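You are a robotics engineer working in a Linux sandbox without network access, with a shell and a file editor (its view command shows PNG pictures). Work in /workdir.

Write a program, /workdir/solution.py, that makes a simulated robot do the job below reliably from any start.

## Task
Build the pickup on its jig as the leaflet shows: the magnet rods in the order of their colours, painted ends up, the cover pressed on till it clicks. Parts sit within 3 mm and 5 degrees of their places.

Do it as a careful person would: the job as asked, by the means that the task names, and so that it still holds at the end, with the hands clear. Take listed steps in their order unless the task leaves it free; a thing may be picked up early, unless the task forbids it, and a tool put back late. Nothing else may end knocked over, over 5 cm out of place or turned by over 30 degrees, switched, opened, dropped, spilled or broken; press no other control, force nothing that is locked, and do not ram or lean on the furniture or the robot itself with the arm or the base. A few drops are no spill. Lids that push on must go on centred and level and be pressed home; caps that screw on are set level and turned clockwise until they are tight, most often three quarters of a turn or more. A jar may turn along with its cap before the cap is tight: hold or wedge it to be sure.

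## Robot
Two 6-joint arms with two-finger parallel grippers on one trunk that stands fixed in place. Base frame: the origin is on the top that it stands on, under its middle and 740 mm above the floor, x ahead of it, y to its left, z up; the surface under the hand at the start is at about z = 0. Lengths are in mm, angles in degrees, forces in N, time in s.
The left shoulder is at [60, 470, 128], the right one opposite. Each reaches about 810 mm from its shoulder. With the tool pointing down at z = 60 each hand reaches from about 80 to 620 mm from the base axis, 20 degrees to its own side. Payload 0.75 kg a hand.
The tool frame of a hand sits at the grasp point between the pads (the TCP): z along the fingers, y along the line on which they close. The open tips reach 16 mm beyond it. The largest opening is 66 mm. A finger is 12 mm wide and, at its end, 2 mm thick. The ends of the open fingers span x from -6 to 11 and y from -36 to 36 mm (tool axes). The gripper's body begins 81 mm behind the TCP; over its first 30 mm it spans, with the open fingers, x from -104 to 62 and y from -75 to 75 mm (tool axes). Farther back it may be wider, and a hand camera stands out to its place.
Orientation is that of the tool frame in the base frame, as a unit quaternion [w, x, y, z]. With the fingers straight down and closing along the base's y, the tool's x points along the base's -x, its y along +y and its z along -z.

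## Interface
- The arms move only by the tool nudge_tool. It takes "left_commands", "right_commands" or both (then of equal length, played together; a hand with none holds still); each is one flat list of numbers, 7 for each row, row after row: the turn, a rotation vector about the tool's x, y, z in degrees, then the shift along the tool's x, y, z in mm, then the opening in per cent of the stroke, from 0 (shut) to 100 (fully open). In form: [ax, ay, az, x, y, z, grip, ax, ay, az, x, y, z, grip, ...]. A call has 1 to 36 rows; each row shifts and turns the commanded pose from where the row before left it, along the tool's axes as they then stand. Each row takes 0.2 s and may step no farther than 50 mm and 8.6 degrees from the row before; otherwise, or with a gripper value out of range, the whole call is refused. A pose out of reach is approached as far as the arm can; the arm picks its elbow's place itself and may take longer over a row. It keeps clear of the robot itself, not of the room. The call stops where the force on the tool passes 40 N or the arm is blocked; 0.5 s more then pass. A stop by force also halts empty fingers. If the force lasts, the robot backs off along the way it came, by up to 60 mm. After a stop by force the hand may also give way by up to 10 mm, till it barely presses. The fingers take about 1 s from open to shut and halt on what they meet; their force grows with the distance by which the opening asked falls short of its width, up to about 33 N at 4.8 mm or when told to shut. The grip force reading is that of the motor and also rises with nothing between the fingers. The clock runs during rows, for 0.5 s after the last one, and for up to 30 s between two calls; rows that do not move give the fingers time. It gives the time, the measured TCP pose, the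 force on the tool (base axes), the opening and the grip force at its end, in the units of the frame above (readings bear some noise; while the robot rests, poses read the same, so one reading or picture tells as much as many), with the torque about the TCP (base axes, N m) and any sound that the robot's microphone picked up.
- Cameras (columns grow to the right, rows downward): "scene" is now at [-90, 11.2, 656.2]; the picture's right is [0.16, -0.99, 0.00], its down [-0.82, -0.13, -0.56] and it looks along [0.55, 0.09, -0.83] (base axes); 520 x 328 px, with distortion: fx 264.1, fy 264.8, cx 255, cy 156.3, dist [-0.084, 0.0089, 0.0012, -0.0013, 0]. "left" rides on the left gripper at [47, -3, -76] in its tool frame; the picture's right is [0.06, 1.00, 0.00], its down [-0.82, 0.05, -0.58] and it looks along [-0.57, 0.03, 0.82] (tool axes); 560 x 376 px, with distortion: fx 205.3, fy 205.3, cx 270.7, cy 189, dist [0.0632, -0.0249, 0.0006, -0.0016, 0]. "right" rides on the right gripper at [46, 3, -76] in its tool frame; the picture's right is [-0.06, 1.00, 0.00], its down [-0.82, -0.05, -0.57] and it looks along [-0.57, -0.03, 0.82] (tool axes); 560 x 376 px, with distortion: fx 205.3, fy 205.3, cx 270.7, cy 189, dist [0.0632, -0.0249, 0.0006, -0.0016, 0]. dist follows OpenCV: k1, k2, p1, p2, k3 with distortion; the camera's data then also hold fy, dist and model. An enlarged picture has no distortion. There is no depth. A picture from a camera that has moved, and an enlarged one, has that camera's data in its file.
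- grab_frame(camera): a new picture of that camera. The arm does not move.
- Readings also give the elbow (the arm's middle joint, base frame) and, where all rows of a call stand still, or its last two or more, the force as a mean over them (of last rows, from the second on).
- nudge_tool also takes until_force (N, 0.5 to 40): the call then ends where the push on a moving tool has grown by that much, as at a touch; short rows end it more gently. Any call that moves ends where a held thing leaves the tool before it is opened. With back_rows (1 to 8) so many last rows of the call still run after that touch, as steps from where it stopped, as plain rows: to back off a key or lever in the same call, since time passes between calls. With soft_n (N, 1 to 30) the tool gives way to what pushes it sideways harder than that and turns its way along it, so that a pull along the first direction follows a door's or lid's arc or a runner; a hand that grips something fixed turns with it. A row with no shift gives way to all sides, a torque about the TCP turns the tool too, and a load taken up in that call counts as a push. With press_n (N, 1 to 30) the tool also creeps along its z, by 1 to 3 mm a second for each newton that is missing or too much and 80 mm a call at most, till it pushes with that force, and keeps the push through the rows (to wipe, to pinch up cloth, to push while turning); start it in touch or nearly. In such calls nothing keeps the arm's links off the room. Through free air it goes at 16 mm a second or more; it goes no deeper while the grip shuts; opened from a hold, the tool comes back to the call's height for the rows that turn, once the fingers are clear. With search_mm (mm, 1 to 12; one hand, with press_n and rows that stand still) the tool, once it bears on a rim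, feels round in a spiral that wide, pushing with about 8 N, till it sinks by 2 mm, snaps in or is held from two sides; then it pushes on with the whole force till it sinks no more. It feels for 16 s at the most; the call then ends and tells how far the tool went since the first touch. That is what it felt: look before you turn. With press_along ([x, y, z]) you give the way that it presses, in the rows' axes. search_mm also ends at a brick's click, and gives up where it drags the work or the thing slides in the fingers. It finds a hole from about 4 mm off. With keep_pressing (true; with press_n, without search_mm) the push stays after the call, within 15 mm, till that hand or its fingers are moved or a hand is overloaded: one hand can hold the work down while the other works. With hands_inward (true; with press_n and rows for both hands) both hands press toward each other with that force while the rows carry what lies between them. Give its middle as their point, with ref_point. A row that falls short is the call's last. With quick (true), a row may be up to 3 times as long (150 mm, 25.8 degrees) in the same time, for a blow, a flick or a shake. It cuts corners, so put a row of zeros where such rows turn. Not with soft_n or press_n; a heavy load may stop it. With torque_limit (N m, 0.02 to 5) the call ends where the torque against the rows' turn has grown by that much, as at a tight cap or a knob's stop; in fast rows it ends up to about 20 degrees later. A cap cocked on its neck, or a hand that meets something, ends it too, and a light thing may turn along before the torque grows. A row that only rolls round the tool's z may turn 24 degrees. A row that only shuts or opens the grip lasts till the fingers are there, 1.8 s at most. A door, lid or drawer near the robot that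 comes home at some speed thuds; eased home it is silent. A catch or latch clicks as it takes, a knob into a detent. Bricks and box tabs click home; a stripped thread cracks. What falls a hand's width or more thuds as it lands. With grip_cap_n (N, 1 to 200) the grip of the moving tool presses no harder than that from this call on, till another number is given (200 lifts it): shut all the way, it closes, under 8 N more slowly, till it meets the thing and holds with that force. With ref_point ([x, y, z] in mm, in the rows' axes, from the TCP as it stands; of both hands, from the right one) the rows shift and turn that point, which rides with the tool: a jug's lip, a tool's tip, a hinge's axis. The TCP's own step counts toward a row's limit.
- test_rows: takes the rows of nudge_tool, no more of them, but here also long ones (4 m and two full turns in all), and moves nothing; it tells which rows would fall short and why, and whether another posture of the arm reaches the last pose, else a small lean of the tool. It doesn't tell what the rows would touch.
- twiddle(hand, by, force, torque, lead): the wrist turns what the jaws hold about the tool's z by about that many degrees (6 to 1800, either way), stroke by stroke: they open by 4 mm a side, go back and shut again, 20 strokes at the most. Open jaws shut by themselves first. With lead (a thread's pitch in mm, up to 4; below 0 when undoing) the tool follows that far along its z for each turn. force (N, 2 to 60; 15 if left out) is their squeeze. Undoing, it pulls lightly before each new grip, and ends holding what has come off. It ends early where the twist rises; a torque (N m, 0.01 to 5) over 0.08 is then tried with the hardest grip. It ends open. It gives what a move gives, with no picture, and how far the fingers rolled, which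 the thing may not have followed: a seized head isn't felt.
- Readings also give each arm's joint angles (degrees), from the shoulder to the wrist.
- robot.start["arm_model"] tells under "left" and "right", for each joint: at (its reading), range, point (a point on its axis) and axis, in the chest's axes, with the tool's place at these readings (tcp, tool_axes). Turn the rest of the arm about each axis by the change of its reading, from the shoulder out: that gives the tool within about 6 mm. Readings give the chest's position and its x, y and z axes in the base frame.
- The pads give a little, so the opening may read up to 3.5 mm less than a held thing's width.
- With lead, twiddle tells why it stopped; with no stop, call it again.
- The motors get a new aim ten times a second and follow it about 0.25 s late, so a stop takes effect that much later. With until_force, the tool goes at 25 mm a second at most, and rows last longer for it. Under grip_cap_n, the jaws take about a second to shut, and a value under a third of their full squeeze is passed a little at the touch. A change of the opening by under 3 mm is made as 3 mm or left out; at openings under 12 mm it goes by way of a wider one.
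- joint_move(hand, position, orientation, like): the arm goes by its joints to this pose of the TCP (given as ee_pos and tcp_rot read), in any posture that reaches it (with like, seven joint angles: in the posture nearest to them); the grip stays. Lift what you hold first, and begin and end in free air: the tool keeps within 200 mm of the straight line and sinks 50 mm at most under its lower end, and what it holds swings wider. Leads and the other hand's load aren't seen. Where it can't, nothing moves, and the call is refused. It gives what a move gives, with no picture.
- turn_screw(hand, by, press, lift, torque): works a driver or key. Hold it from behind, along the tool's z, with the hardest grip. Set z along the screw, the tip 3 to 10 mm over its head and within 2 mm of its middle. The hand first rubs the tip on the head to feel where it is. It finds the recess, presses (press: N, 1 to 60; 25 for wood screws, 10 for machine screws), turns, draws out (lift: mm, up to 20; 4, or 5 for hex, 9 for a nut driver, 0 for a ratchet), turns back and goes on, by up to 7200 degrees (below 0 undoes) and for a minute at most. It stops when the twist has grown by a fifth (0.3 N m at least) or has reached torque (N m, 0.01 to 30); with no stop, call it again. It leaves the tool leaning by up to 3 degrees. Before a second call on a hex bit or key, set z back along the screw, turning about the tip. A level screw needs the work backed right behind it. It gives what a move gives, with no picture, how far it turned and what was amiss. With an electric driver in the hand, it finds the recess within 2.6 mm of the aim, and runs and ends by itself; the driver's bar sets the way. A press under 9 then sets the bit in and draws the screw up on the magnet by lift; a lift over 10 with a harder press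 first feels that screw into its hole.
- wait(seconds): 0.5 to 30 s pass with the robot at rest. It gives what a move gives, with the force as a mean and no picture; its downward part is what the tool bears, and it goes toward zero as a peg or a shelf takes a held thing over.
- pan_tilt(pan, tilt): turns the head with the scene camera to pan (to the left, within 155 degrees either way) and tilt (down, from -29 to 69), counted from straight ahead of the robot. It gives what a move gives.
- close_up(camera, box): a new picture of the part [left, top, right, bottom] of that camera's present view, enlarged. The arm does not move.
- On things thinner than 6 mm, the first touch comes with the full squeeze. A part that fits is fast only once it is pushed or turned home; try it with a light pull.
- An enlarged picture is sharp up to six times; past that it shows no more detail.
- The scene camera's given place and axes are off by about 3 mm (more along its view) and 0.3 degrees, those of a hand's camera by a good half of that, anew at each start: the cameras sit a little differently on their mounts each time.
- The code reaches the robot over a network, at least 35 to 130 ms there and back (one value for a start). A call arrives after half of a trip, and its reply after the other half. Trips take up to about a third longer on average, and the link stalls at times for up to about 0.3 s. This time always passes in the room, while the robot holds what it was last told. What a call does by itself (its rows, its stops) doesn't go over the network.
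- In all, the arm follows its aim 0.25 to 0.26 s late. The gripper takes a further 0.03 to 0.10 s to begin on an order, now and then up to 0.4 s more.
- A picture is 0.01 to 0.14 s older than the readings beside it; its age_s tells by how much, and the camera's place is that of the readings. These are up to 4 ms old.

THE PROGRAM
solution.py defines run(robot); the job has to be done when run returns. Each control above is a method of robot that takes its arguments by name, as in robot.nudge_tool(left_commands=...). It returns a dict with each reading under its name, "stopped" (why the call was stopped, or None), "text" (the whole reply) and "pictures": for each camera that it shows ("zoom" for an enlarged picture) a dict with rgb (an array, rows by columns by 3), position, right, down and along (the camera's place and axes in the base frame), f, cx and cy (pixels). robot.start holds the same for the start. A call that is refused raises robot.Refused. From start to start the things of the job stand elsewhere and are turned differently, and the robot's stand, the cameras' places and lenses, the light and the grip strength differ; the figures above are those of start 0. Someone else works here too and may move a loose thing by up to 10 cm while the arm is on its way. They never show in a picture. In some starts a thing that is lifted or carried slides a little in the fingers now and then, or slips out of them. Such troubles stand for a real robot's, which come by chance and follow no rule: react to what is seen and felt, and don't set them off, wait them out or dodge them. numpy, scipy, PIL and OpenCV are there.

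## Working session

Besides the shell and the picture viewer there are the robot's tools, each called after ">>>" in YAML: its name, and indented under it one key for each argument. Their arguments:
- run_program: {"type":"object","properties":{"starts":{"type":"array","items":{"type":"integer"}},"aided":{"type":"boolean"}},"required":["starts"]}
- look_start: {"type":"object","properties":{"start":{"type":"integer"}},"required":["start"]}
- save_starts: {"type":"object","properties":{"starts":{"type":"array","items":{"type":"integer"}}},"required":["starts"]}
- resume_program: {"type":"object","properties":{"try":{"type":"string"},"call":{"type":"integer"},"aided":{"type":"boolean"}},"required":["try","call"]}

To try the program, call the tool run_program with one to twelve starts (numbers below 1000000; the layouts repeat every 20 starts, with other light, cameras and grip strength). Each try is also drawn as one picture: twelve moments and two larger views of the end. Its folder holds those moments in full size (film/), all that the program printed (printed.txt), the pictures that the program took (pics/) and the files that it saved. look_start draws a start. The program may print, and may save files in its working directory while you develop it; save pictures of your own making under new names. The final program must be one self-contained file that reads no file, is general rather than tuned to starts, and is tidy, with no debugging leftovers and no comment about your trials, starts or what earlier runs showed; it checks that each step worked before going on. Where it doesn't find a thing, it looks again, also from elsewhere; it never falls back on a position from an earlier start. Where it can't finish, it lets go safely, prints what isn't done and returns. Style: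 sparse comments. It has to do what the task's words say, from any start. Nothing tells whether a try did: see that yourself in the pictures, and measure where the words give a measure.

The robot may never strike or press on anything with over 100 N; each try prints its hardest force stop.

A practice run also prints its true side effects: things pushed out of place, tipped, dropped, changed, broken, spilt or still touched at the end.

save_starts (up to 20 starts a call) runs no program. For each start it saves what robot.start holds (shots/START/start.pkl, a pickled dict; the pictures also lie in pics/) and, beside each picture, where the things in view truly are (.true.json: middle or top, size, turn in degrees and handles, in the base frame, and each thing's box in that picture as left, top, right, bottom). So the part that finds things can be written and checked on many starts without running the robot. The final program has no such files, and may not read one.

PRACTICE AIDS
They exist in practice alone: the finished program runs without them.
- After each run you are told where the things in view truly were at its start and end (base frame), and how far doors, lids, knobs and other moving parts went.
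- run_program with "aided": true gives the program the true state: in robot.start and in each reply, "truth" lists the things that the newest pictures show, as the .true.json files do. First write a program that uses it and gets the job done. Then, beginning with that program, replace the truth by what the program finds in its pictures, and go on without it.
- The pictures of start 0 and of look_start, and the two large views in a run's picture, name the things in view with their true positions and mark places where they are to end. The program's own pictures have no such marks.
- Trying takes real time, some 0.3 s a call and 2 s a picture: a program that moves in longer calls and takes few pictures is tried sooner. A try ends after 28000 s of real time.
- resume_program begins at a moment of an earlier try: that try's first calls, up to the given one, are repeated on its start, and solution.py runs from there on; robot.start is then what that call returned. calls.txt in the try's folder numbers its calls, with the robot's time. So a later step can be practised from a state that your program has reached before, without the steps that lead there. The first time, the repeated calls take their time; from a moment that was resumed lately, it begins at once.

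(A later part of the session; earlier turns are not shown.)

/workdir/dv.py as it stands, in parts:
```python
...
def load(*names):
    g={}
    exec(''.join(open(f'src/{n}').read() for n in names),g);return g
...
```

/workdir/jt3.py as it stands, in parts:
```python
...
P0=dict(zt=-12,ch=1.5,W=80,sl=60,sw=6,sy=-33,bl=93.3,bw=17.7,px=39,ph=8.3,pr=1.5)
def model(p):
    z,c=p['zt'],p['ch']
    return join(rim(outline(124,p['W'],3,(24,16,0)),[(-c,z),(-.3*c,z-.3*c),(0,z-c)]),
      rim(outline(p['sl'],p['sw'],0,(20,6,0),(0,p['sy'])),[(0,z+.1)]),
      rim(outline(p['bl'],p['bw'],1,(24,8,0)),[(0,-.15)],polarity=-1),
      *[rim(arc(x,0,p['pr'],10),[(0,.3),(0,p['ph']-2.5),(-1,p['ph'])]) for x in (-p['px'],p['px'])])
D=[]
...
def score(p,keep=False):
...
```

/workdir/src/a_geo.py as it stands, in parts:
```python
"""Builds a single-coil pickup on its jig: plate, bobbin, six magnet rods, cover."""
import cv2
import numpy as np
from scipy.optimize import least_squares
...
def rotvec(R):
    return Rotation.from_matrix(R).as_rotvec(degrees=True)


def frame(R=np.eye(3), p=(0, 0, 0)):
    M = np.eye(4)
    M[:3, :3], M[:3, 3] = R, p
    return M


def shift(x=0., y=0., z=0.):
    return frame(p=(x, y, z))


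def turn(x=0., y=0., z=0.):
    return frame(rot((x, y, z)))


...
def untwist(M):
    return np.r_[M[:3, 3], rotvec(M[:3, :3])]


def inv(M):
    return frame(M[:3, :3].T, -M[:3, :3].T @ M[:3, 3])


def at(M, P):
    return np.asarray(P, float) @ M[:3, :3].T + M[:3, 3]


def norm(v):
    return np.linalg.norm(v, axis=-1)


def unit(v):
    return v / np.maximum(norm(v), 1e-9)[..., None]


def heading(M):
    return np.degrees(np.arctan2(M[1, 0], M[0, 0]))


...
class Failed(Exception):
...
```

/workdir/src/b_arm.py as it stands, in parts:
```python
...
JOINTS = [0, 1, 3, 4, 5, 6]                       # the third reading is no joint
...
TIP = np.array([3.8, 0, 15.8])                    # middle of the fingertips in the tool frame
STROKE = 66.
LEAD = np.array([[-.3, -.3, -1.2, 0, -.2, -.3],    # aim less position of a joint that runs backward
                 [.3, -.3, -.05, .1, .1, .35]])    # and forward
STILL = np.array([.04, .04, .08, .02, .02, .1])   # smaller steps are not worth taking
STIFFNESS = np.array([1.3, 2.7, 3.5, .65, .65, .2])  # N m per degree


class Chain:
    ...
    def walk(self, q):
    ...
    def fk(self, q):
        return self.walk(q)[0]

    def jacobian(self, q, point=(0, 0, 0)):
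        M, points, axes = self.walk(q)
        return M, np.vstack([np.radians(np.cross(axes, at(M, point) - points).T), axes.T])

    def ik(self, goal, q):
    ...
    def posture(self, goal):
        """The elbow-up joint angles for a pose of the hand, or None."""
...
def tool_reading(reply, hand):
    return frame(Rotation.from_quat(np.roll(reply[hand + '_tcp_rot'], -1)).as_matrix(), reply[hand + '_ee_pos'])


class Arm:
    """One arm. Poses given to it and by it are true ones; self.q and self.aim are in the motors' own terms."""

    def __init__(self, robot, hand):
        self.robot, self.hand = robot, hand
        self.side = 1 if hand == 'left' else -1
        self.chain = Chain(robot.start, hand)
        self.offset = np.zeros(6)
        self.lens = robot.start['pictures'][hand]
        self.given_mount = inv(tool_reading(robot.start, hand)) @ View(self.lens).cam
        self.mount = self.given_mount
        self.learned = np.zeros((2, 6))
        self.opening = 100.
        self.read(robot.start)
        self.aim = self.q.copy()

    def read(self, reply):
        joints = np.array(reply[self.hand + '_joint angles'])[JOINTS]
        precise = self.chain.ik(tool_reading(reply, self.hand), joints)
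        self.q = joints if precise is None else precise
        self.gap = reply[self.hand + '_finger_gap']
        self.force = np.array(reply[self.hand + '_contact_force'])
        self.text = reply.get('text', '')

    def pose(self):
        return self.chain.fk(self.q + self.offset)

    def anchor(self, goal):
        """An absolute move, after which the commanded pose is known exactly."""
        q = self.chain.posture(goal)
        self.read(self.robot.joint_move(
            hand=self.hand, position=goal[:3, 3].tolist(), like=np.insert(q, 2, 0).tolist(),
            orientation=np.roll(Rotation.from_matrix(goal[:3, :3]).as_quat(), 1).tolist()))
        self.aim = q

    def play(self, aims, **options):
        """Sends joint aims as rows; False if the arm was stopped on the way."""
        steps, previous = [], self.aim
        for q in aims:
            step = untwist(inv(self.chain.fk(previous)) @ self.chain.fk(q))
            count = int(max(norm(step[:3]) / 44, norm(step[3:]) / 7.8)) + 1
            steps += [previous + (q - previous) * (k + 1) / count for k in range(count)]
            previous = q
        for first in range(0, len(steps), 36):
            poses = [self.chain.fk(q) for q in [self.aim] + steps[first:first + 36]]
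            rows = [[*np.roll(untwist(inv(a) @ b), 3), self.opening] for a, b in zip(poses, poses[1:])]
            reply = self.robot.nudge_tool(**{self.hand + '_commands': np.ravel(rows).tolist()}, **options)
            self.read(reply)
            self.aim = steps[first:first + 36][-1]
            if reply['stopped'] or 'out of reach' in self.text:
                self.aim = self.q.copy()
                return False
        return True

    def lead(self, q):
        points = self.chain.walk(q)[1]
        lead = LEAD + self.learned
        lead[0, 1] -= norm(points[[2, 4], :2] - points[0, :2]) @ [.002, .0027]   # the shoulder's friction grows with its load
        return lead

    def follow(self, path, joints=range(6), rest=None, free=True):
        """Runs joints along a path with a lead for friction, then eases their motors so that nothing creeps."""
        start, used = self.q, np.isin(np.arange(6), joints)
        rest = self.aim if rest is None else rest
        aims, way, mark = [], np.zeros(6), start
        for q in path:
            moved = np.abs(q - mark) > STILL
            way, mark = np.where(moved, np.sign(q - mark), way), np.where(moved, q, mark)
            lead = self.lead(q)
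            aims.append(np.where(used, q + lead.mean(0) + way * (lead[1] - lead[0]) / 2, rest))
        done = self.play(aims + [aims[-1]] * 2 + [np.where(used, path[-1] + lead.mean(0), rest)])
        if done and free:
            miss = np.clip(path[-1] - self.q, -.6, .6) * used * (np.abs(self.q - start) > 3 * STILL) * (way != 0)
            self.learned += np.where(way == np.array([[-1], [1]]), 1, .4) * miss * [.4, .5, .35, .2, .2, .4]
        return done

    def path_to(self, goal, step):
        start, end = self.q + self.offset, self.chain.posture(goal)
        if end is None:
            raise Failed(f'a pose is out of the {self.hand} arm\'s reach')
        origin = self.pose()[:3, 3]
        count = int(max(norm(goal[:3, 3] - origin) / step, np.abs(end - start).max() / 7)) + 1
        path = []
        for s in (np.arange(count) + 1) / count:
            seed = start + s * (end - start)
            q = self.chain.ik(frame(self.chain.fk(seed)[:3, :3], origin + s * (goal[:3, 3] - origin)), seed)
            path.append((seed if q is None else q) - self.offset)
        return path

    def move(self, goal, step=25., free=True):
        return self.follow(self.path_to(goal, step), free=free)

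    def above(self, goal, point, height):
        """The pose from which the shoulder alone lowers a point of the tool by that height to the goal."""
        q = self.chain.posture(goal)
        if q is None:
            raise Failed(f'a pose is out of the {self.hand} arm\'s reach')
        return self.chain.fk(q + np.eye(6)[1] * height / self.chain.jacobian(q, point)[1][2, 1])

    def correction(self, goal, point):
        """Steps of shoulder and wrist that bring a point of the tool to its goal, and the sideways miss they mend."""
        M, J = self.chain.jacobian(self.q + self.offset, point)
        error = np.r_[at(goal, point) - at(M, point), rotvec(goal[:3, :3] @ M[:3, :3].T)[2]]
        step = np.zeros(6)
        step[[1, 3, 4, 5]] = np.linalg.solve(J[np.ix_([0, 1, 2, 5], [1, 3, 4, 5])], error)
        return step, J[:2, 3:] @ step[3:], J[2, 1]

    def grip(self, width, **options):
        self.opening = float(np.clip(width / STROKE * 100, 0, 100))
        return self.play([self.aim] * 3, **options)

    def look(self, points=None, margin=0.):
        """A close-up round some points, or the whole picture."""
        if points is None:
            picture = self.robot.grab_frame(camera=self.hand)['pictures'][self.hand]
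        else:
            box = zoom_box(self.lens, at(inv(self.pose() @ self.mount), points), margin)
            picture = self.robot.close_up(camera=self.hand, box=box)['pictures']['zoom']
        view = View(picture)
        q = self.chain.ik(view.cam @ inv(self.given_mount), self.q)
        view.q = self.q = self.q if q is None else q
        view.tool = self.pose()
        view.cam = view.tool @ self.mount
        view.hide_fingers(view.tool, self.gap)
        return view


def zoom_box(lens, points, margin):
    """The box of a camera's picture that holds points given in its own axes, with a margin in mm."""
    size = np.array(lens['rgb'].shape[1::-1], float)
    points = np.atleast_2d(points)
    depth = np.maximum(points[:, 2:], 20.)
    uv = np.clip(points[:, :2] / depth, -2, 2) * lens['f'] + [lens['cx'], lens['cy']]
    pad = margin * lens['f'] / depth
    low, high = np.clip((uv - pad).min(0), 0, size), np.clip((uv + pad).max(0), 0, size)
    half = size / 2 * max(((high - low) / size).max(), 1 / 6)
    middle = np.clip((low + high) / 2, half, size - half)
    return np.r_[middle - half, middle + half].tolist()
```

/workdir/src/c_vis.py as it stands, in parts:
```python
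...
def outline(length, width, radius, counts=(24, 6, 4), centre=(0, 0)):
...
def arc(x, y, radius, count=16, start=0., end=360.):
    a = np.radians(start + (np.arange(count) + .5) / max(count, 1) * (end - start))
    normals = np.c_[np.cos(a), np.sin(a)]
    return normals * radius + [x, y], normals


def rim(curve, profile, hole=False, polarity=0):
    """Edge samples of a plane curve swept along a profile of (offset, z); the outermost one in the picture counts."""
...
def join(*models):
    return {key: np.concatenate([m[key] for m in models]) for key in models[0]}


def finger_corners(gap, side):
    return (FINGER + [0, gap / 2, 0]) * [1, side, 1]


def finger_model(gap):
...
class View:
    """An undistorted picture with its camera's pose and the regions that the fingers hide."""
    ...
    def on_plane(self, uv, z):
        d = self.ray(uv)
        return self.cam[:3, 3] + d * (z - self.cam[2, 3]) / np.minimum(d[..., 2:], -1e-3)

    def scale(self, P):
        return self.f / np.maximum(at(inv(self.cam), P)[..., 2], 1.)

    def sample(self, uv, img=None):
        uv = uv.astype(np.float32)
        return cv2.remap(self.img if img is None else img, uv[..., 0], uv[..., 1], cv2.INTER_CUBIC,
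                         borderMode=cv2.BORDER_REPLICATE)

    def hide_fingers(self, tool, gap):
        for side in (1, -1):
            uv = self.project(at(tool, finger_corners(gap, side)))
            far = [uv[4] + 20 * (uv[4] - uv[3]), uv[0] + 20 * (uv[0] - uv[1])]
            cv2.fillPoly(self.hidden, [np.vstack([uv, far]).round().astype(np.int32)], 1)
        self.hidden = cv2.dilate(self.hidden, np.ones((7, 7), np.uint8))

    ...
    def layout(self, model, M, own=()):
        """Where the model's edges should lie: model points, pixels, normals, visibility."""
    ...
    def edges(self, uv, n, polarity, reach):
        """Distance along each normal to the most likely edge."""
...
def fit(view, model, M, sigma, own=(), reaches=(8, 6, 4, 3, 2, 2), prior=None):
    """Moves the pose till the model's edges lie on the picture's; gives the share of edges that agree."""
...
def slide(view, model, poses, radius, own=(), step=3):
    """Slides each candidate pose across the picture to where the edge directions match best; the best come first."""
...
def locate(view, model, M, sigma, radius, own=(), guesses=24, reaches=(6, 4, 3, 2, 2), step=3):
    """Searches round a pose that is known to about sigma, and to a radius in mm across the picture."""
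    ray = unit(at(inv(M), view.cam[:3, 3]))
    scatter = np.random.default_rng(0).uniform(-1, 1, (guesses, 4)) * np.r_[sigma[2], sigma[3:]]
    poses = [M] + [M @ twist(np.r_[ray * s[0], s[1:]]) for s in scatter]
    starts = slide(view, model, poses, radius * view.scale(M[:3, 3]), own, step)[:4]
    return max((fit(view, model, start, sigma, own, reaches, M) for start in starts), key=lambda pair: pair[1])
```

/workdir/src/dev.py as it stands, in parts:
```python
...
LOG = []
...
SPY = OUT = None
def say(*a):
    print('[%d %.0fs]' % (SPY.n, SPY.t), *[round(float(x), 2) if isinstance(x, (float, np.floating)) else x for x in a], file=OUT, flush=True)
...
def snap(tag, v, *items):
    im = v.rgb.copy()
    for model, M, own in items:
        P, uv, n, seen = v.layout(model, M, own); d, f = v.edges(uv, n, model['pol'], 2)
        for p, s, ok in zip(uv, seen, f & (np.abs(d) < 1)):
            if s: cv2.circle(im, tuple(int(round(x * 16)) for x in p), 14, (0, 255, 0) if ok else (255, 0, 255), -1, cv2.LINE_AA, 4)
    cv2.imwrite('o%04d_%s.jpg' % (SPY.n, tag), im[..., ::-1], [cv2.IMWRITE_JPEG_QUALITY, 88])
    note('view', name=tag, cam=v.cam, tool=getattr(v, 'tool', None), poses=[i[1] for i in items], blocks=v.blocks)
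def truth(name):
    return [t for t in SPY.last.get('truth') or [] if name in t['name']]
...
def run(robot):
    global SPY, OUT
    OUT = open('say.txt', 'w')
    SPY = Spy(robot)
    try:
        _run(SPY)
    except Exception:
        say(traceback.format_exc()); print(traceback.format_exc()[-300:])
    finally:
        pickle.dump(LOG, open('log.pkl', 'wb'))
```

```bash
cd /workdir; sed -i '/^p=dict(P0)/,$d' jt3.py; cat >> jt3.py <<'E'
p=dict(P0);p.update(ch=1.7,ph=8.6);score(p,True);m=model(p)
sizes=[24,16,24,16,20,6,20,6,24,8,24,8,10,10];ix=np.cumsum([0]+sizes)
print('   base+y +x -y -x | stripe+y +x -y -x | bar+y +x -y -x | pins   (mm outward)')
for v,M in D[:12]:
    P,uv,n,seen=v.layout(m,M);d,f=v.edges(uv,n,m['pol'],3);d=d/v.scale(at(M,P))
    print(np.array([np.median(d[a:b][(seen&f)[a:b]]) if (seen&f)[a:b].any() else np.nan for a,b in zip(ix,ix[1:])]),round(v.scale(M[:3,3]),1))
E
python3 jt3.py | tail -13
```

```text
   base+y +x -y -x | stripe+y +x -y -x | bar+y +x -y -x | pins   (mm outward)
[ 0.01  0.01 -0.47 -0.46  0.02 -0.16  0.02  0.05 -0.92 -0.63  0.   -0.03  0.15 -0.1 ] 2.5
[ 0.02 -0.34 -0.12 -0.47 -0.04  0.24  0.09 -0.05 -0.88 -0.02 -0.05  0.12 -0.13 -0.37] 2.7
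[ 0.02  0.46 -0.03 -0.03  0.04 -0.01  0.1   0.15 -0.57  0.38 -0.03 -0.25 -0.15 -0.26] 2.7
[ 0.03 -0.08 -0.05 -0.06  0.03  0.27  0.22 -0.02  0.01 -0.02 -0.03  0.03  0.   -0.09] 2.4
[-0.03 -0.01  0.02 -0.88  0.19  0.47 -0.   -0.48  0.03  0.1   0.06  0.04 -0.33 -0.25] 2.6
[ 0.05 -0.08  0.     nan  0.03  0.06  0.08  0.06 -0.03  0.13 -0.03 -0.01 -0.19 -0.3 ] 2.5
[ 0.02 -0.    0.01 -0.11 -0.73 -0.02  1.08   nan -0.13  0.06 -0.15  0.22 -0.35  0.02] 2.3
[ 0.01 -0.45 -0.03 -0.46  0.02  0.32  0.17  0.01 -0.62 -0.01 -0.03  0.07 -0.11  0.01] 2.7
[-0.    0.97  0.01  0.04  0.07 -0.18  0.13  0.39 -0.53  0.28 -0.01 -0.09 -0.19 -0.11] 2.6
[ 0.04 -0.08 -0.04 -0.49  0.03  0.18  0.09 -0.03  0.04  0.01  0.08  0.05 -0.15 -0.15] 2.4
[ 0.03 -0.06  0.06 -0.    0.11  0.1   0.01  0.33 -0.02  0.02  0.02   nan -0.06 -0.18] 2.6
[ 0.02 -0.06  0.01 -0.69  0.04 -0.01  0.05  0.    0.03  0.03  0.01 -0.01 -0.06 -0.23] 2.5
```

```bash
cd /workdir; python3 - <<'E'
s=open('src/b_arm.py').read()
s=s.replace('''STIFFNESS = np.array([1.3, 2.7, 3.5, .65, .65, .2])  # N m per degree
''','''SHOULDER = np.eye(6)[1]
ELBOW_ROOM = 495.                                 # how far the elbows may stand out sideways
''')
i=s.index('class Arm:');j=s.index('def zoom_box')
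s=s[:i]+'''class Arm:
    """One arm. Poses given to it and by it are true ones; self.q and self.aim are in the motors' own terms."""

    def __init__(self, robot, hand):
        self.robot, self.hand = robot, hand
        self.side = 1 if hand == 'left' else -1
        self.chain = Chain(robot.start, hand)
        self.base = self.chain.points[0, :2]
        self.rest = shift(300, self.side * 330, 230) @ turn(z=180 - self.side * 30) @ turn(x=180)
        self.offset = np.zeros(6)
        self.lens = robot.start['pictures'][hand]
        self.given_mount = inv(tool_reading(robot.start, hand)) @ View(self.lens).cam
        self.mount = self.given_mount
        self.learned = np.zeros((2, 6))
        self.opening = 100.
        self.jig = None                           # the jig as this arm's camera places it
        self.read(robot.start)
        self.aim, self.adrift = self.q.copy(), True

    def read(self, reply):
        joints = np.array(reply[self.hand + '_joint angles'])[JOINTS]
        precise = self.chain.ik(tool_reading(reply, self.hand), joints)
        self.q = joints if precise is None else precise
        self.gap = reply[self.hand + '_finger_gap']
        self.text, self.stopped = reply.get('text', ''), reply.get('stopped')

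    def pose(self):
        return self.chain.fk(self.q + self.offset)

    def strain(self, goal):
        """How awkward a pose is for the arm; infinite if it can't take it."""
        q = self.chain.posture(goal)
        if q is None or q[2] < 21 or np.abs(q - self.offset)[[3, 5]].max() > 172:
            return np.inf
        if self.side * self.chain.walk(q)[1][2, 1] > ELBOW_ROOM:
            return np.inf
        return (max(45 - q[2], 0) / 12) ** 2 + (max(abs(q[5]) - 150, 0) / 10) ** 2

    def hover(self, goal, height):
        """A pose that high over the goal, drawn in or out as far as the arm needs."""
        outward = unit(goal[:2, 3] - self.base)
        for distance in sorted(range(-90, 91, 5), key=abs):
            pose = shift(*outward * distance, height) @ goal
            if self.strain(pose) < np.inf:
                return pose
        raise Failed(f'a pose is out of the {self.hand} arm\\'s reach')

    def anchor(self, goal):
        """An absolute move in free air, after which the commanded pose is known exactly."""
        q = self.chain.posture(goal) - self.offset
        goal = self.chain.fk(q)
        self.read(self.robot.joint_move(
            hand=self.hand, position=goal[:3, 3].tolist(), like=np.insert(q, 2, 0).tolist(),
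            orientation=np.roll(Rotation.from_matrix(goal[:3, :3]).as_quat(), 1).tolist()))
        self.aim, self.adrift = (self.q.copy(), True) if self.stopped else (q, False)

    def play(self, aims, **options):
        """Sends joint aims as rows; False if the arm was stopped on the way."""
        steps, previous = [], self.aim
        for q in aims:
            step = untwist(inv(self.chain.fk(previous)) @ self.chain.fk(q))
            count = int(max(norm(step[:3]) / 44, norm(step[3:]) / 7.8)) + 1
            steps += [previous + (q - previous) * (k + 1) / count for k in range(count)]
            previous = q
        for first in range(0, len(steps), 36):
            poses = [self.chain.fk(q) for q in [self.aim] + steps[first:first + 36]]
            rows = [[*np.roll(untwist(inv(a) @ b), 3), self.opening] for a, b in zip(poses, poses[1:])]
            self.read(self.robot.nudge_tool(**{self.hand + '_commands': np.ravel(rows).tolist()}, **options))
            self.aim = steps[first:first + 36][-1]
            if self.stopped or 'out of reach' in self.text or 'press_n' in options:
                self.aim, self.adrift = self.q.copy(), True
                return False
        return True

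    def lead(self, q):
        points = self.chain.walk(q)[1]
        lead = LEAD + self.learned
        lead[0, 1] -= norm(points[[2, 4], :2] - self.base) @ [.002, .0027]   # the shoulder's friction grows with its load
        return lead

    def follow(self, path, joints=range(6), rest=None, free=True):
        """Runs joints along a path with a lead for friction, then eases their motors so that nothing creeps."""
        start, used = self.q, np.isin(np.arange(6), joints)
        rest = self.aim if rest is None else rest
        aims, way, mark = [], np.zeros(6), start
        for q in path:
            moved = np.abs(q - mark) > STILL
            way, mark = np.where(moved, np.sign(q - mark), way), np.where(moved, q, mark)
            lead = self.lead(q)
            aims.append(np.where(used, q + lead.mean(0) + way * (lead[1] - lead[0]) / 2, rest))
        done = self.play(aims + [aims[-1]] * 2 + [np.where(used, path[-1] + lead.mean(0), rest)])
        if done and free and not self.adrift:
            miss = np.clip(path[-1] - self.q, -.6, .6) * used * (np.abs(self.q - start) > 3 * STILL) * (way != 0)
            self.learned += np.where(way == np.array([[-1], [1]]), 1, .4) * miss * [.4, .5, .35, .2, .2, .4]
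        return done

    def path_to(self, goal, step):
        start, end = self.q + self.offset, self.chain.posture(goal)
        if end is None:
            raise Failed(f'a pose is out of the {self.hand} arm\\'s reach')
        origin = self.pose()[:3, 3]
        count = int(max(norm(goal[:3, 3] - origin) / step, np.abs(end - start).max() / 7)) + 1
        path = []
        for s in (np.arange(count) + 1) / count:
            seed = start + s * (end - start)
            q = self.chain.ik(frame(self.chain.fk(seed)[:3, :3], origin + s * (goal[:3, 3] - origin)), seed)
            path.append((seed if q is None or q[2] < 20 else q) - self.offset)
        return path

    def move(self, goal, step=25., free=True):
        self.follow(self.path_to(goal, step), free=free)
        if self.stopped:
            raise Failed(f'the {self.hand} arm was stopped ({self.stopped})')

    def rise(self, height=CARRY, step=8.):
        """Lifts the fingertips to a height, straight up at first."""
        tool = self.pose()
        climb = height - at(tool, TIP)[2]
        if climb > 30:
            self.move(self.hover(tool, 18), step / 2, free=False)
        if climb > 3:
            self.move(self.hover(tool, climb), step * 1.5)
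        if self.adrift:
            self.anchor(self.hover(tool, max(climb, 0)))

    def above(self, goal, point, height):
        """The pose from which the shoulder alone lowers a point of the tool by that height to the goal."""
        q = self.chain.posture(goal)
        if q is None:
            raise Failed(f'a pose is out of the {self.hand} arm\\'s reach')
        return self.chain.fk(q + SHOULDER * height / self.chain.jacobian(q, point)[1][2, 1])

    def correction(self, goal, point):
        """Steps of shoulder and wrist that bring a point of the tool to its goal, and the sideways miss they mend."""
        M, J = self.chain.jacobian(self.q + self.offset, point)
        error = np.r_[at(goal, point) - at(M, point), rotvec(goal[:3, :3] @ M[:3, :3].T)[2]]
        step = np.zeros(6)
        step[[1, 3, 4, 5]] = np.linalg.solve(J[np.ix_([0, 1, 2, 5], [1, 3, 4, 5])], error)
        return step, J[:2, 3:] @ step[3:], J[2, 1]

    def trim(self, goal, point, height, within, yaw_within):
        """Brings a point of the tool over its goal with the wrist, which has the least friction."""
        for _ in range(4):
            step, miss, rate = self.correction(goal, point)
            off = abs(step[1] * rate + height)
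            trace('trim', miss, -step[1] * rate, step[5])
            if norm(miss) < within and off < max(1., .4 * height) and abs(step[5]) < yaw_within:
                return
            if norm(miss) > 3.5:
                self.move(self.above(goal, point, height), 8)
                continue
            rest = self.aim + .7 * step * [0, 0, 0, 1, 1, 0]
            joints = [1] * int(off > max(.8, .35 * height)) + [5] * int(abs(step[5]) > .6 * yaw_within)
            if joints:
                self.follow([self.q + step + SHOULDER * height / rate], joints, rest)
            else:
                self.play([rest])

    def lower(self, goal, point, beyond):
        """Lowers a point of the tool to its goal and beyond, as far as what it meets lets it."""
        step, _, rate = self.correction(goal, point)
        drop = step[1] - beyond / rate
        count = int(abs(drop * rate) / 1.5) + 1
        self.follow([self.q + SHOULDER * drop * (k + 1) / count for k in range(count)], [1], free=False)

    def press(self, force, rows=2, **options):
        self.play([self.aim] * rows, press_n=force, press_along=(-self.pose()[2, :3]).tolist(), **options)

    def grip(self, width, **options):
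        self.opening = float(np.clip(width / STROKE * 100, 0, 100))
        self.play([self.aim] * 3, **options)

    def look(self, points, margin):
        """A close-up round some points."""
        box = zoom_box(self.lens, at(inv(self.pose() @ self.mount), points), margin)
        view = View(self.robot.close_up(camera=self.hand, box=box)['pictures']['zoom'])
        q = self.chain.ik(view.cam @ inv(self.given_mount), self.q)
        view.q = self.q = self.q if q is None else q
        view.tool = self.pose()
        view.cam = view.tool @ self.mount
        view.hide_fingers(view.tool, self.gap)
        return view


'''+s[j:]
s=s.replace("SHOULDER = np.eye(6)[1]\n","SHOULDER = np.eye(6)[1]\nCARRY = 85.                                       # height of the fingertips on their way\n")
open('src/b_arm.py','w').write(s)
E
cat > src/d_parts.py <<'E'


# ---------------------------------------------------------------- the parts
# Own axes: x along the length, the tab and the red stripe at -y, z up from the underside.
# The jig's z counts from the top of its bar; a rod's from its unpainted end.

BOARD, BAR = 9., 35.                              # heights over the table
PINS, PIN_TOP = (-39., 39.), 8.4
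HOLES = (np.arange(6) - 2.5) * 10.4


class Part:
    def __init__(self, name, edges, low, high, own=(), seat=0., hold=0., width=0.):
        self.name, self.edges, self.low, self.high, self.own = name, edges, np.array(low), np.array(high), own
        self.seat, self.hold, self.width = seat, hold, width
        self.corners = np.array([[x, y, z] for x in (low[0], high[0]) for y in (low[1], high[1]) for z in (low[2], high[2])])


class Rod(Part):
    def __init__(self, colour, length):
        cap = join(rim(arc(0, 0, 2.5, 32), [(-.5, length), (0, length - .5), (0, length - 4)]),
                   rim(arc(0, 0, 2, 12, -90, 90), [(0, length)]))
        super().__init__(colour + ' rod', cap, (-2.5, -2.5, 0), (2.5, 2.5, length), seat=2., hold=length - 7, width=5.)
        self.colour, self.length = colour, length
        self.foot = rim(arc(0, 0, 2.5, 12, -70, 70), [(-.5, 0), (0, .5)])


JIG = Part('jig', join(
    rim(outline(123.7, 80, 3, (24, 16, 0)), [(-1.7, -12), (-.5, -12.5), (0, -13.7)]),
    rim(outline(60.2, 6.1, 0, (20, 6, 0), (0, -33)), [(0, -11.9)]),
    rim(outline(93.3, 17.5, 1, (16, 8, 0)), [(0, -.15)]),
    *[rim(arc(x, 0, 1.4, 10), [(0, .3), (0, PIN_TOP - 2.5), (-1, PIN_TOP)]) for x in PINS]), (-62, -40, -14), (62, 40, 0))
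PLATE = Part('plate', join(
    rim(outline(88, 20, 5), [(-.3, 2), (0, 1.7), (0, .3), (-.3, 0)]),
    *[rim(arc(x, 0, 2.1), [(.2, 2), (0, 1.8), (0, .2), (.2, 0)], True) for x in PINS]),
    (-44, -10, 0), (44, 10, 2), hold=-2., width=20.)
BOBBIN = Part('bobbin', join(
    rim(outline(88, 20, 5), [(0, 2), (0, 0)]),
    rim(outline(66, 14.4, 5.5), [(0, 15)]),
    rim(arc(0, 14.6, 35.6, 24, 240, 300), [(0, 2), (0, 0)]),
    *[rim(arc(x, 0, 1.9), [(0, 2), (0, 0)], True) for x in PINS],
    *[rim(arc(x, 0, 2.8), [(0, 15), (0, 13.5)], True, 1) for x in HOLES],
    *[rim(arc(x, -16.1, 2), [(0, 2.3)], polarity=-1) for x in (-6, 6)]), (-44, -21, 0), (44, 10, 15),
    [((-33, -7.6, 2.5), (33, 7.6, 13)), ((-24, -12, -1), (24, -9, 3.2))], seat=2., hold=6., width=14.4)
COVER = Part('cover', join(
    rim(outline(71, 19, 7.5), [(-.3, 14), (0, 13.7), (0, 0)]),
    *[rim(arc(x, 0, 3.1), [(0, 13.9), (0, 13)], True, 1) for x in HOLES]),
    (-35.5, -9.5, 0), (35.5, 9.5, 14), seat=4., hold=6., width=19.)
RODS = {colour: Rod(colour, length) for colour, length in (('red', 18.), ('yellow', 19.5), ('blue', 21.))}
ORDER = ['red', 'yellow', 'blue', 'blue', 'red', 'yellow']


class Thing:
    def __init__(self, part, pose):
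        self.part, self.pose = part, pose

    def top(self):
        """Points along the upper edge of its box."""
        low, high = self.part.low, self.part.high
        points = outline(*(high - low)[:2], 2, (12, 4, 1), (low + high)[:2] / 2)[0]
        return at(self.pose, np.c_[points, np.full(len(points), high[2])])


def grasp(height, tilt, roll=0., x=0.):
    """The tool's pose in a part's axes: fingertips at that height, the hand leaning to +x by tilt."""
    return shift(x, 0, height) @ turn(x=roll) @ turn(y=tilt) @ turn(x=180) @ shift(*-TIP)


def finger_room(tool, gap, points):
    """The least distance of some points from the fingers and the space between them."""
    x, y, z = at(inv(tool), points).T
    up = TIP[2] - z
    return np.max([-1.2 - .354 * up - x, x - 8.8 - .2 * up, np.abs(y) - gap / 2 - 1.7 - .435 * up, -up], 0).min()


def body_room(tool, leaflet):
    """The least distance of the gripper's body from the table, the leaflet and the head's post."""
    hull = at(tool, [[x, y, -81] for x, y in ((-104, -25), (-104, 25), (-30, -75), (-30, 75), (30, -75), (30, 75))]
              + [[64, y, -64] for y in (-25, 25)])
    post = at(inv(tool), [[-.14 * z, 0, z] for z in range(60, 260, 20)])
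    beside = norm(np.maximum(np.abs(post - [-21, 0, -130]) - [83, 75, 50], 0)).min() - 20
    return min(hull[:, 2].min() - BOARD, (leaflet + .68 * hull[:, 2] - hull[:, 0]).min(), beside)
E
cat > src/f_job.py <<'E'


# ---------------------------------------------------------------- the job

class Job:
    def __init__(self, robot):
        self.robot = robot
        self.arms = [Arm(robot, hand) for hand in ('left', 'right')]
        self.arm = None                           # the arm at work
        self.jig, self.loose = None, []
        self.seated = {}                          # part or hole -> thing, posed in the jig's axes
        self.held = None                          # the thing in the hand, posed in the tool's axes
        self.failures = []

    # ---- planning

    def plan(self, thing, seat):
        """The cheapest way to take a thing and bring it to its seat: cost, arm, grasp, seat."""
        part, rod = thing.part, isinstance(thing.part, Rod)
        others = np.vstack([t.top() for t in self.loose + [Thing(JIG, self.jig @ shift(z=-12))] if t is not thing])
        leaflet = self.jig[0, 3] + 168
        ways = []
        for arm, tilt in itertools.product(self.arms, (12, 4, 20, -4, -12)):
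            places = [(arm.strain(self.jig @ S @ grasp(part.hold, tilt)), k, S) for k, S in enumerate((seat, seat @ turn(z=180)))]
            for yaw, roll in itertools.product(range(0, 360, 15 if rod else 180), (0, -6, 6)):
                cost, _, S = places[yaw // 180] if part is BOBBIN else min(places)
                cost += abs(tilt - 10) / 6 + abs(roll) / 2 + (arm is not self.arm) + 3 * self.failures.count((part, arm))
                if cost >= min([way[0] for way in ways], default=np.inf):
                    continue
                tool = thing.pose @ turn(z=yaw) @ grasp(part.hold, tilt, roll)
                cost += arm.strain(tool) + min(arm.strain(shift(z=30) @ tool), 6) + norm(tool[:2, 3] - arm.base) / 100
                cost += (max(7 - finger_room(tool, part.width + 14, others), 0) / 2) ** 2
                cost += (max(15 - body_room(tool, leaflet), 0) / 6) ** 2
                cost += max(-arm.side * tool[1, 3] - 130, 0) / 5
                if rod:
                    cost += (1 - unit(arm.base - tool[:2, 3]) @ unit(tool[:2, 0])) / 2
                ways.append((cost, arm, turn(z=yaw), tilt, roll, S))
        if not ways or min(way[0] for way in ways) == np.inf:
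            raise Failed(f'the {part.name} is out of reach')
        return min(ways, key=lambda way: way[0])

    def park(self):
        if self.arm is not None:
            self.arm.rise()
            self.arm.move(self.arm.rest, 35)
        self.arm = None

    def engage(self, arm):
        if arm is not self.arm:
            self.park()
            self.arm = arm
        if arm.adrift:
            arm.anchor(arm.rest)
        if arm.jig is None:
            self.calibrate(arm)

    # ---- seeing with a hand's camera

    def blocks(self, jig):
        return [(jig @ t.pose, t.part.low, t.part.high) for t in self.seated.values()]

    def calibrate(self, arm):
        """Finds the camera's place from the fingers' edges, and the joints' errors from views of the jig."""
        sense = turn(z=90 + 90 * arm.side)
        sights, jig = [], self.jig

        def errors(x):
            J = shift(*x[6:8]) @ self.jig @ turn(z=x[8])
            misses = [untwist(inv(J) @ arm.chain.fk(q + x[:6]) @ arm.mount @ C) / [.5, .5, .6, .5, .5, .2] for q, C in sights]
            return np.concatenate(misses + [x[:6] / 2.5, x[6:] / [3, 3, .5]])

        arm.opening = 100.
        for k, (tilt, height, yaw) in enumerate(((8, 72, 0), (16, 62, 20), (4, 62, -20), (12, 66, 0), (10, 66, 10))):
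            arm.move(arm.hover(self.jig @ sense @ turn(z=yaw) @ grasp(0, tilt, x=20 + tilt), height))
            if k == 0:
                self.find_mount(arm)
            view = arm.look(at(jig, JIG.corners), 8 if sights else 20)
            view.blocks = self.blocks(jig)
            M, quality = (locate(view, JIG.edges, jig, (8, 8, 5, 2, 2, 2.5), 10, guesses=40) if sights else
                          locate(view, JIG.edges, jig, (20, 20, 14, 6, 6, 8), 35, guesses=200))
            trace('jig', view, JIG, jig, M, quality)
            if quality > .5:
                sights.append((view.q, inv(view.cam) @ M))
                result = least_squares(errors, np.zeros(9), loss='soft_l1', f_scale=2)
                x = result.x
                trace('offset', x, np.abs(result.fun).max())
                arm.offset, jig = x[:6], shift(*x[6:8]) @ self.jig @ turn(z=x[8])
            if len(sights) == 3:
                arm.jig = jig
                return
        raise Failed(f'the {arm.hand} hand\'s camera can\'t make out the jig')

    def find_mount(self, arm):
        view = arm.look(at(arm.pose(), np.vstack([finger_corners(arm.gap, side)[2:4] for side in (1, -1)])), 14)
        view.hidden[:] = 0
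        model = finger_model(arm.gap)
        M, quality = fit(view, model, slide(view, model, [view.tool], 30)[0], (3, 3, 3, .1, .1, .1), prior=view.tool)
        trace('fingers', untwist(inv(view.tool) @ M), quality)
        if quality > .6:
            arm.mount = inv(M) @ view.cam

    def see(self, part, M, radius, sigma):
        """Where a loose thing is, within a radius of where it should be."""
        view = self.arm.look(at(M, part.corners), 4 + radius)
        start = M
        if isinstance(part, Rod):
            start = find_cap(view, part, M, radius)
            if start is None:
                trace('nocap', view, part, M, M, 0)
                raise Failed(f'the {part.name} is not where it was')
        found, quality = locate(view, part.edges, start, sigma, radius if start is M else 1.5, part.own, step=3 if start is M else 2)
        trace('see', view, part, M, found, quality)
        if quality < .4:
            raise Failed(f'the {part.name} is not where it was')
        return found

    def see_held(self, view=None):
        """Brings the pose of the thing in the hand up to date."""
        arm, part = self.arm, self.held.part
        if abs(arm.gap + 1.3 - part.width) > 2.5:
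            raise Failed(f'the {part.name} is not in the hand')
        if isinstance(part, Rod):
            full = view is None
            view = arm.look(at(arm.pose() @ self.held.pose, part.corners), 6)
            view.hidden[:] = 0
            M = view.tool @ self.held.pose
            found, quality = locate(view, part.edges, M, (3, .4, 2, .3, .4, .01), 4, guesses=4, reaches=(4, 3, 2, 2), step=2)
            if full:
                found = find_foot(view, part, found)
        else:
            view = view or arm.look(at(arm.pose() @ self.held.pose, part.corners), 8)
            M = view.tool @ self.held.pose
            found, quality = locate(view, part.edges, M, (3, 1, 2, 2, 3, 1), 4, part.own)
        trace('held', view, part, M, found, quality)
        if quality < .3:
            raise Failed(f'the {part.name} has turned in the hand')
        self.held.pose = inv(view.tool) @ found

    def see_jig(self, seat, wide=False):
        """Brings the jig's pose up to date from what the hand's camera sees of it and of the parts on it."""
        arm = self.arm
        if isinstance(self.held.part, Rod) and not wide:
            view = arm.look(at(arm.jig @ seat, [[28, 0, 0], [-6, 0, 15]]), 2)
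        else:
            view = arm.look(at(arm.jig @ shift(*-seat[:3, 3]) @ seat, [[x, y, -12] for x in (64, -15) for y in (-42, 42)]), 2)
        if not isinstance(self.held.part, Rod):
            self.see_held(view)
        held = [(view.tool @ self.held.pose, self.held.part.low - .3, self.held.part.high + .3)]
        if BOBBIN in self.seated:
            part, pose = BOBBIN, self.seated[BOBBIN].pose
            view.blocks = held + [(arm.jig @ t.pose, t.part.low, t.part.high) for t in self.seated.values() if isinstance(t.part, Rod)]
        else:
            part, pose = JIG, np.eye(4)
            view.blocks = held + self.blocks(arm.jig)
        if wide:
            found, quality = locate(view, part.edges, arm.jig @ pose, (4, 4, 3, .7, .7, 1.5), 5, part.own)
        else:
            found, quality = fit(view, part.edges, arm.jig @ pose, (2, 2, 1.5, .4, .4, 1), part.own)
        trace('base', view, part, arm.jig @ pose, found, quality)
        if quality > .3:
            arm.jig = found @ inv(pose)
        return inv(arm.jig @ seat) @ view.tool @ self.held.pose

    # ---- handling

    def pick(self, thing, arm, yaw, tilt, roll):
        self.engage(arm)
        part, M, G = thing.part, thing.pose @ yaw, grasp(thing.part.hold, tilt, roll)
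        rod = isinstance(part, Rod)
        sigma = np.array([6, 6, 4, .5, .5, .01] if rod else [6, 6, 4, 1.2, 1.2, 6])
        arm.opening = 100.
        arm.move(arm.hover(M @ G, CARRY - at(M @ G, TIP)[2]))
        arm.move(arm.hover(M @ G, 48))
        M = self.see(part, M, 22, sigma * [2, 2, 2, 1, 1, 1.5])
        arm.opening = (part.width + 16) / STROKE * 100
        arm.move(arm.hover(M @ G, 26 if part is PLATE else 16), 10)
        M = self.see(part, M, 5, sigma)
        arm.move(M @ G, 4)
        for _ in range(3):
            arm.trim(M @ G, TIP, 0, 1., 2.)
            M = self.see(part, M, 2, sigma / 2)
            miss = untwist(inv(M @ G) @ arm.pose())
            trace('grasp miss', miss)
            if norm(miss[:2]) < 2 and abs(miss[2]) < 1.8:
                break
        arm.grip(0)
        pose = inv(arm.pose()) @ M @ turn(x=roll)
        pose[1, 3] = 0
        self.held = Thing(part, pose)
        self.loose.remove(thing)
        trace('gap', arm.gap)
        arm.rise()
        self.see_held()

    def aim_for(self, seat, height, within, yaw_within):
        """Brings the held thing over its seat, with the height at which it should begin to go in."""
        arm = self.arm
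        self.see_jig(seat)
        arm.trim(self.goal(seat, height), self.held.pose[:3, 3], 3.5, within, yaw_within)

    def goal(self, seat, height):
        return self.arm.jig @ seat @ shift(z=height) @ inv(self.held.pose)

    def bring(self, seat, height):
        arm = self.arm
        goal = self.goal(seat, height)
        arm.move(arm.hover(goal, max(CARRY - at(goal, TIP)[2], 24)))
        arm.move(arm.hover(goal, 20), 12)
        self.see_jig(seat, wide=True)
        if isinstance(self.held.part, Rod):
            self.see_held(True)
        arm.move(arm.above(self.goal(seat, height), self.held.pose[:3, 3], 4.5), 6)

    def back_off(self, seat, height):
        self.arm.move(self.arm.above(self.goal(seat, height), self.held.pose[:3, 3], 4.5), 4, free=False)

    def release(self):
        self.arm.grip(self.held.part.width + 14)
        self.held = None

    def put_on_pins(self, seat):
        arm, part = self.arm, self.held.part
        height = PIN_TOP - part.seat
        self.bring(seat, height)
        for _ in range(6):
            self.aim_for(seat, height, .6, .6)
            arm.lower(self.goal(seat, height), self.held.pose[:3, 3], height + 1)
            error = self.see_jig(seat)
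            trace('PINS', part.name, untwist(error))
            if at(error, [[x, 0, 0] for x in PINS])[:, 2].max() < height - 2.8:
                return
            self.back_off(seat, height)
        raise Failed(f'the {part.name} does not go on the pins')

    def put_in_hole(self, seat):
        arm = self.arm
        self.bring(seat, 15)
        for attempt in range(6):
            self.aim_for(seat, 15, .6, 5)
            arm.lower(self.goal(seat, 15), self.held.pose[:3, 3], 7)
            error = self.see_jig(seat)[:3, 3] - [0, 0, 15]
            trace('PECK', self.held.part.name, error)
            if error[2] > -3:
                arm.press(6, search_mm=3)
                self.see_held(True)
                error = self.see_jig(seat)[:3, 3] - [0, 0, 15]
                trace('SEARCH', error)
            if error[2] < -3 and norm(error[:2]) < 3:
                return
            self.back_off(seat, 15)
        raise Failed(f'the {self.held.part.name} does not go into its hole')

    def put_cover(self, seat):
        arm = self.arm
        self.bring(seat, 19)
        arm.move(arm.above(self.goal(seat, 13), self.held.pose[:3, 3], 4), 4)
        for attempt in range(6):
            self.aim_for(seat, 13, .6, .6)
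            arm.lower(self.goal(seat, 13), self.held.pose[:3, 3], 14)
            error = self.see_jig(seat)
            trace('COVER', untwist(error))
            if error[2, 3] > 10 and attempt:
                arm.press(6, search_mm=3)
                error = self.see_jig(seat)
                trace('SEARCH', untwist(error))
            if error[2, 3] < 10:
                for force in (6, 14, 22, 30):
                    arm.press(force)
                    trace('PRESS', force, untwist(self.see_jig(seat)))
                    if 'click' in arm.text:
                        break
                return
            self.back_off(seat, 13)
        raise Failed('the cover does not go over the bobbin')

    def check(self, part, seat):
        """Looks at the jig with the hand clear; the thing that sits in that seat, or None."""
        arm = self.arm
        view = arm.look(at(arm.jig, JIG.corners), 5)
        view.blocks = self.blocks(arm.jig) + [(arm.jig @ seat, part.low, part.high)]
        jig, quality = locate(view, JIG.edges, arm.jig, (4, 4, 3, 1, 1, 1.5), 6)
        trace('check', view, JIG, arm.jig, jig, quality)
        if isinstance(part, Rod):
            view = arm.look(at(jig @ seat, part.corners), 10)
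        view.blocks = []
        found, quality = locate(view, part.edges, jig @ seat, (2, 2, 2, 1, 1, 1), 2, part.own)
        trace('check', view, part, jig @ seat, found, quality)
        return Thing(part, seat)

    def fit_part(self, part, key, seat):
        things = [t for t in self.loose if t.part is part]
        if not things:
            raise Failed(f'no {part.name} is to be seen')
        ways = [(self.plan(t, seat), t) for t in things]
        (cost, arm, yaw, tilt, roll, way_round), thing = min(ways, key=lambda pair: pair[0][0])
        trace('PLAN', part.name, thing.pose[:3, 3], cost, arm.hand, heading(yaw), tilt, roll, heading(way_round))
        self.pick(thing, arm, yaw, tilt, roll)
        (self.put_cover if part is COVER else self.put_in_hole if isinstance(part, Rod) else self.put_on_pins)(way_round)
        self.release()
        arm.rise(100)
        self.seated[key] = self.check(part, seat if part is BOBBIN else way_round)

    def recover(self):
        if self.held is not None:
            self.release()
        self.park()
        self.survey()

    def build(self):
        for arm in self.arms:
            arm.anchor(arm.rest)
        self.survey()
        holes = sorted(range(6), key=lambda k: RODS[ORDER[k]].length)
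        steps = [(PLATE, PLATE, 0), (BOBBIN, BOBBIN, 0)] + [(RODS[ORDER[k]], k, HOLES[k]) for k in holes] + [(COVER, COVER, 0)]
        for part, key, x in steps:
            for attempt in range(3):
                try:
                    self.fit_part(part, key, shift(x, 0, part.seat))
                    break
                except Failed as trouble:
                    trace('FAILED', str(trouble))
                    self.failures.append((part, self.arm))
                    self.recover()
            else:
                print('Not done:', part.name)
                return
        self.park()


def run(robot):
    Job(robot).build()
E
cat > src/e_find.py <<'E'


# ---------------------------------------------------------------- finding things

def paint(rgb, colour):
    """Which pixels have a rod's colour."""
    hue, saturation, value = np.moveaxis(cv2.cvtColor(np.asarray(rgb, np.float32), cv2.COLOR_RGB2HSV), -1, 0)
    middle, spread, least = dict(red=(0, 16, .5), yellow=(50, 14, .6), blue=(218, 22, .55))[colour]
    return (np.abs((hue - middle + 180) % 360 - 180) < spread) & (saturation > least) & (value > 12)


def find_cap(view, rod, M, radius):
    """The pose of the standing rod of that colour that is nearest to M, or None."""
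    cap = at(M, [0, 0, rod.length - 1.7])
    scale = view.scale(cap)
    mask = cv2.morphologyEx((paint(view.img, rod.colour) & (view.hidden == 0)).astype(np.uint8), cv2.MORPH_OPEN, np.ones((3, 3)))
    _, _, stats, centres = cv2.connectedComponentsWithStats(mask)
    places = [view.on_plane(c, cap[2]) - cap for s, c in zip(stats[1:], centres[1:]) if 8 < s[4] / scale ** 2 < 50]
    places = [p for p in places if norm(p) < radius + 3]
    return shift(*min(places, key=norm)) @ M if places else None


def find_foot(view, rod, M):
    """Turns a held rod's pose about its cap till the foot's edge fits too."""
    def contrast(pose):
        _, uv, n, _ = view.layout(rod.foot, pose)
        return norm((view.sample((uv + n)[None]) - view.sample((uv - n)[None]))[0].mean(0))

    top = shift(z=rod.length - 1)
    angles = np.arange(-8, 8.1, .2)
    poses = [M @ top @ turn(y=a) @ inv(top) for a in angles]
    scores = np.array([contrast(pose) for pose in poses]) * np.exp(-.5 * (angles / 8) ** 2)
    trace('foot', angles[scores.argmax()], scores.max(), np.median(scores))
    return poses[scores.argmax()] if scores.max() > 5 else M
E
cat > src/x_aided.py <<'E'

def aided_survey(self):
    self.robot.pan_tilt(pan=0, tilt=56)
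    self.robot.grab_frame(camera='scene')
    T = self.robot.last['truth']
    rng = np.random.default_rng(int(self.robot.t * 10))
    err = shift(*rng.normal(size=2) * 2.5)
    self.loose = []
    for t in T:
        M = shift(*t['centre'][:2], t['foot_top_z'][0]) @ turn(z=t['yaw'])
        if 'jig' in t['name']:
            if self.jig is None: self.jig = err @ shift(z=BAR - M[2, 3]) @ M
            J = M
    for t in T:
        M = shift(*t['centre'][:2], t['foot_top_z'][0]) @ turn(z=t['yaw'])
        part = {'short': RODS['red'], 'medium': RODS['yellow'], 'long': RODS['blue']}.get(t['name'].split()[0]) or \
               {'plate': PLATE, 'bobbin': BOBBIN, 'cover': COVER}.get(t['name'].split()[-1].replace('baseplate', 'plate'))
        if part is None: continue
        if part is BOBBIN: M = M @ shift(y=5.5)
        if 33 < M[2, 3] < 42 and np.abs(at(inv(J), M[:3, 3])[:2] / [30, 4]).max() < 1: continue
        if t['tilt'] > 3: say('TILTED', t)
        self.loose.append(Thing(part, err @ M @ turn(z=rng.normal() * 2)))
    say('SURVEY', [(t.part.name, *t.pose[:3, 3].round().tolist()) for t in self.loose])
Job.survey = aided_survey
E
python3 - <<'E'
s=open('/workdir/src/a_geo.py').read()
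s=s.replace("import cv2\n","import itertools\n\nimport cv2\n")
open('/workdir/src/a_geo.py','w').write(s)
s=open('/workdir/src/dev.py').read()
s=s.replace("def truth(name):",'''def trace(tag, *a):
    if a and isinstance(a[0], View):
        v, part, M, F, q = a
        say(tag, part.name, untwist(inv(M) @ F), q)
        snap(tag + '_' + part.name.split()[0], v, (part.edges, F, part.own))
        LOG[-1].update(prior=M, part=part.name, gap=SPY.last.get(('left' if v.tool[1, 3] > 0 else 'right') + '_finger_gap'), hidden=np.packbits(v.hidden))
    else:
        say(tag, *a)
        if tag in ('PINS', 'PECK', 'SEARCH', 'COVER', 'PRESS', 'FAILED', 'PLAN'): print(tag, *[round(float(x), 1) if isinstance(x, (float, np.floating)) else np.round(x, 1) if isinstance(x, np.ndarray) else x for x in a], file=BRIEF, flush=True)
def truth(name):''').replace("global SPY, OUT\n","global SPY, OUT, BRIEF\n    BRIEF = open('brief.txt', 'w')\n")
open('/workdir/src/dev.py','w').write(s)
E
python3 -c "
import json;T=json.load(open('runs/004_start0/truth.json'));print([t['name'] for t in T])"
cat > mk.sh <<'E'
#!/bin/sh
# mk.sh [extra dev files]: development build
cd /workdir; cat src/a_geo.py src/b_arm.py src/c_vis.py src/d_parts.py src/e_find.py src/f_job.py "$@" src/dev.py > solution.py; python3 -c "import solution" && python3 -m pyflakes solution.py 2>/dev/null | head
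E
chmod +x mk.sh; ./mk.sh src/x_aided.py
```

```text
['copper base plate', 'wound bobbin', 'medium magnet rod', 'long magnet rod', 'long magnet rod', 'short magnet rod', 'medium magnet rod', 'white pickup cover', 'pickup jig', 'brown parts board', 'pickup leaflet', 'short magnet rod']
```

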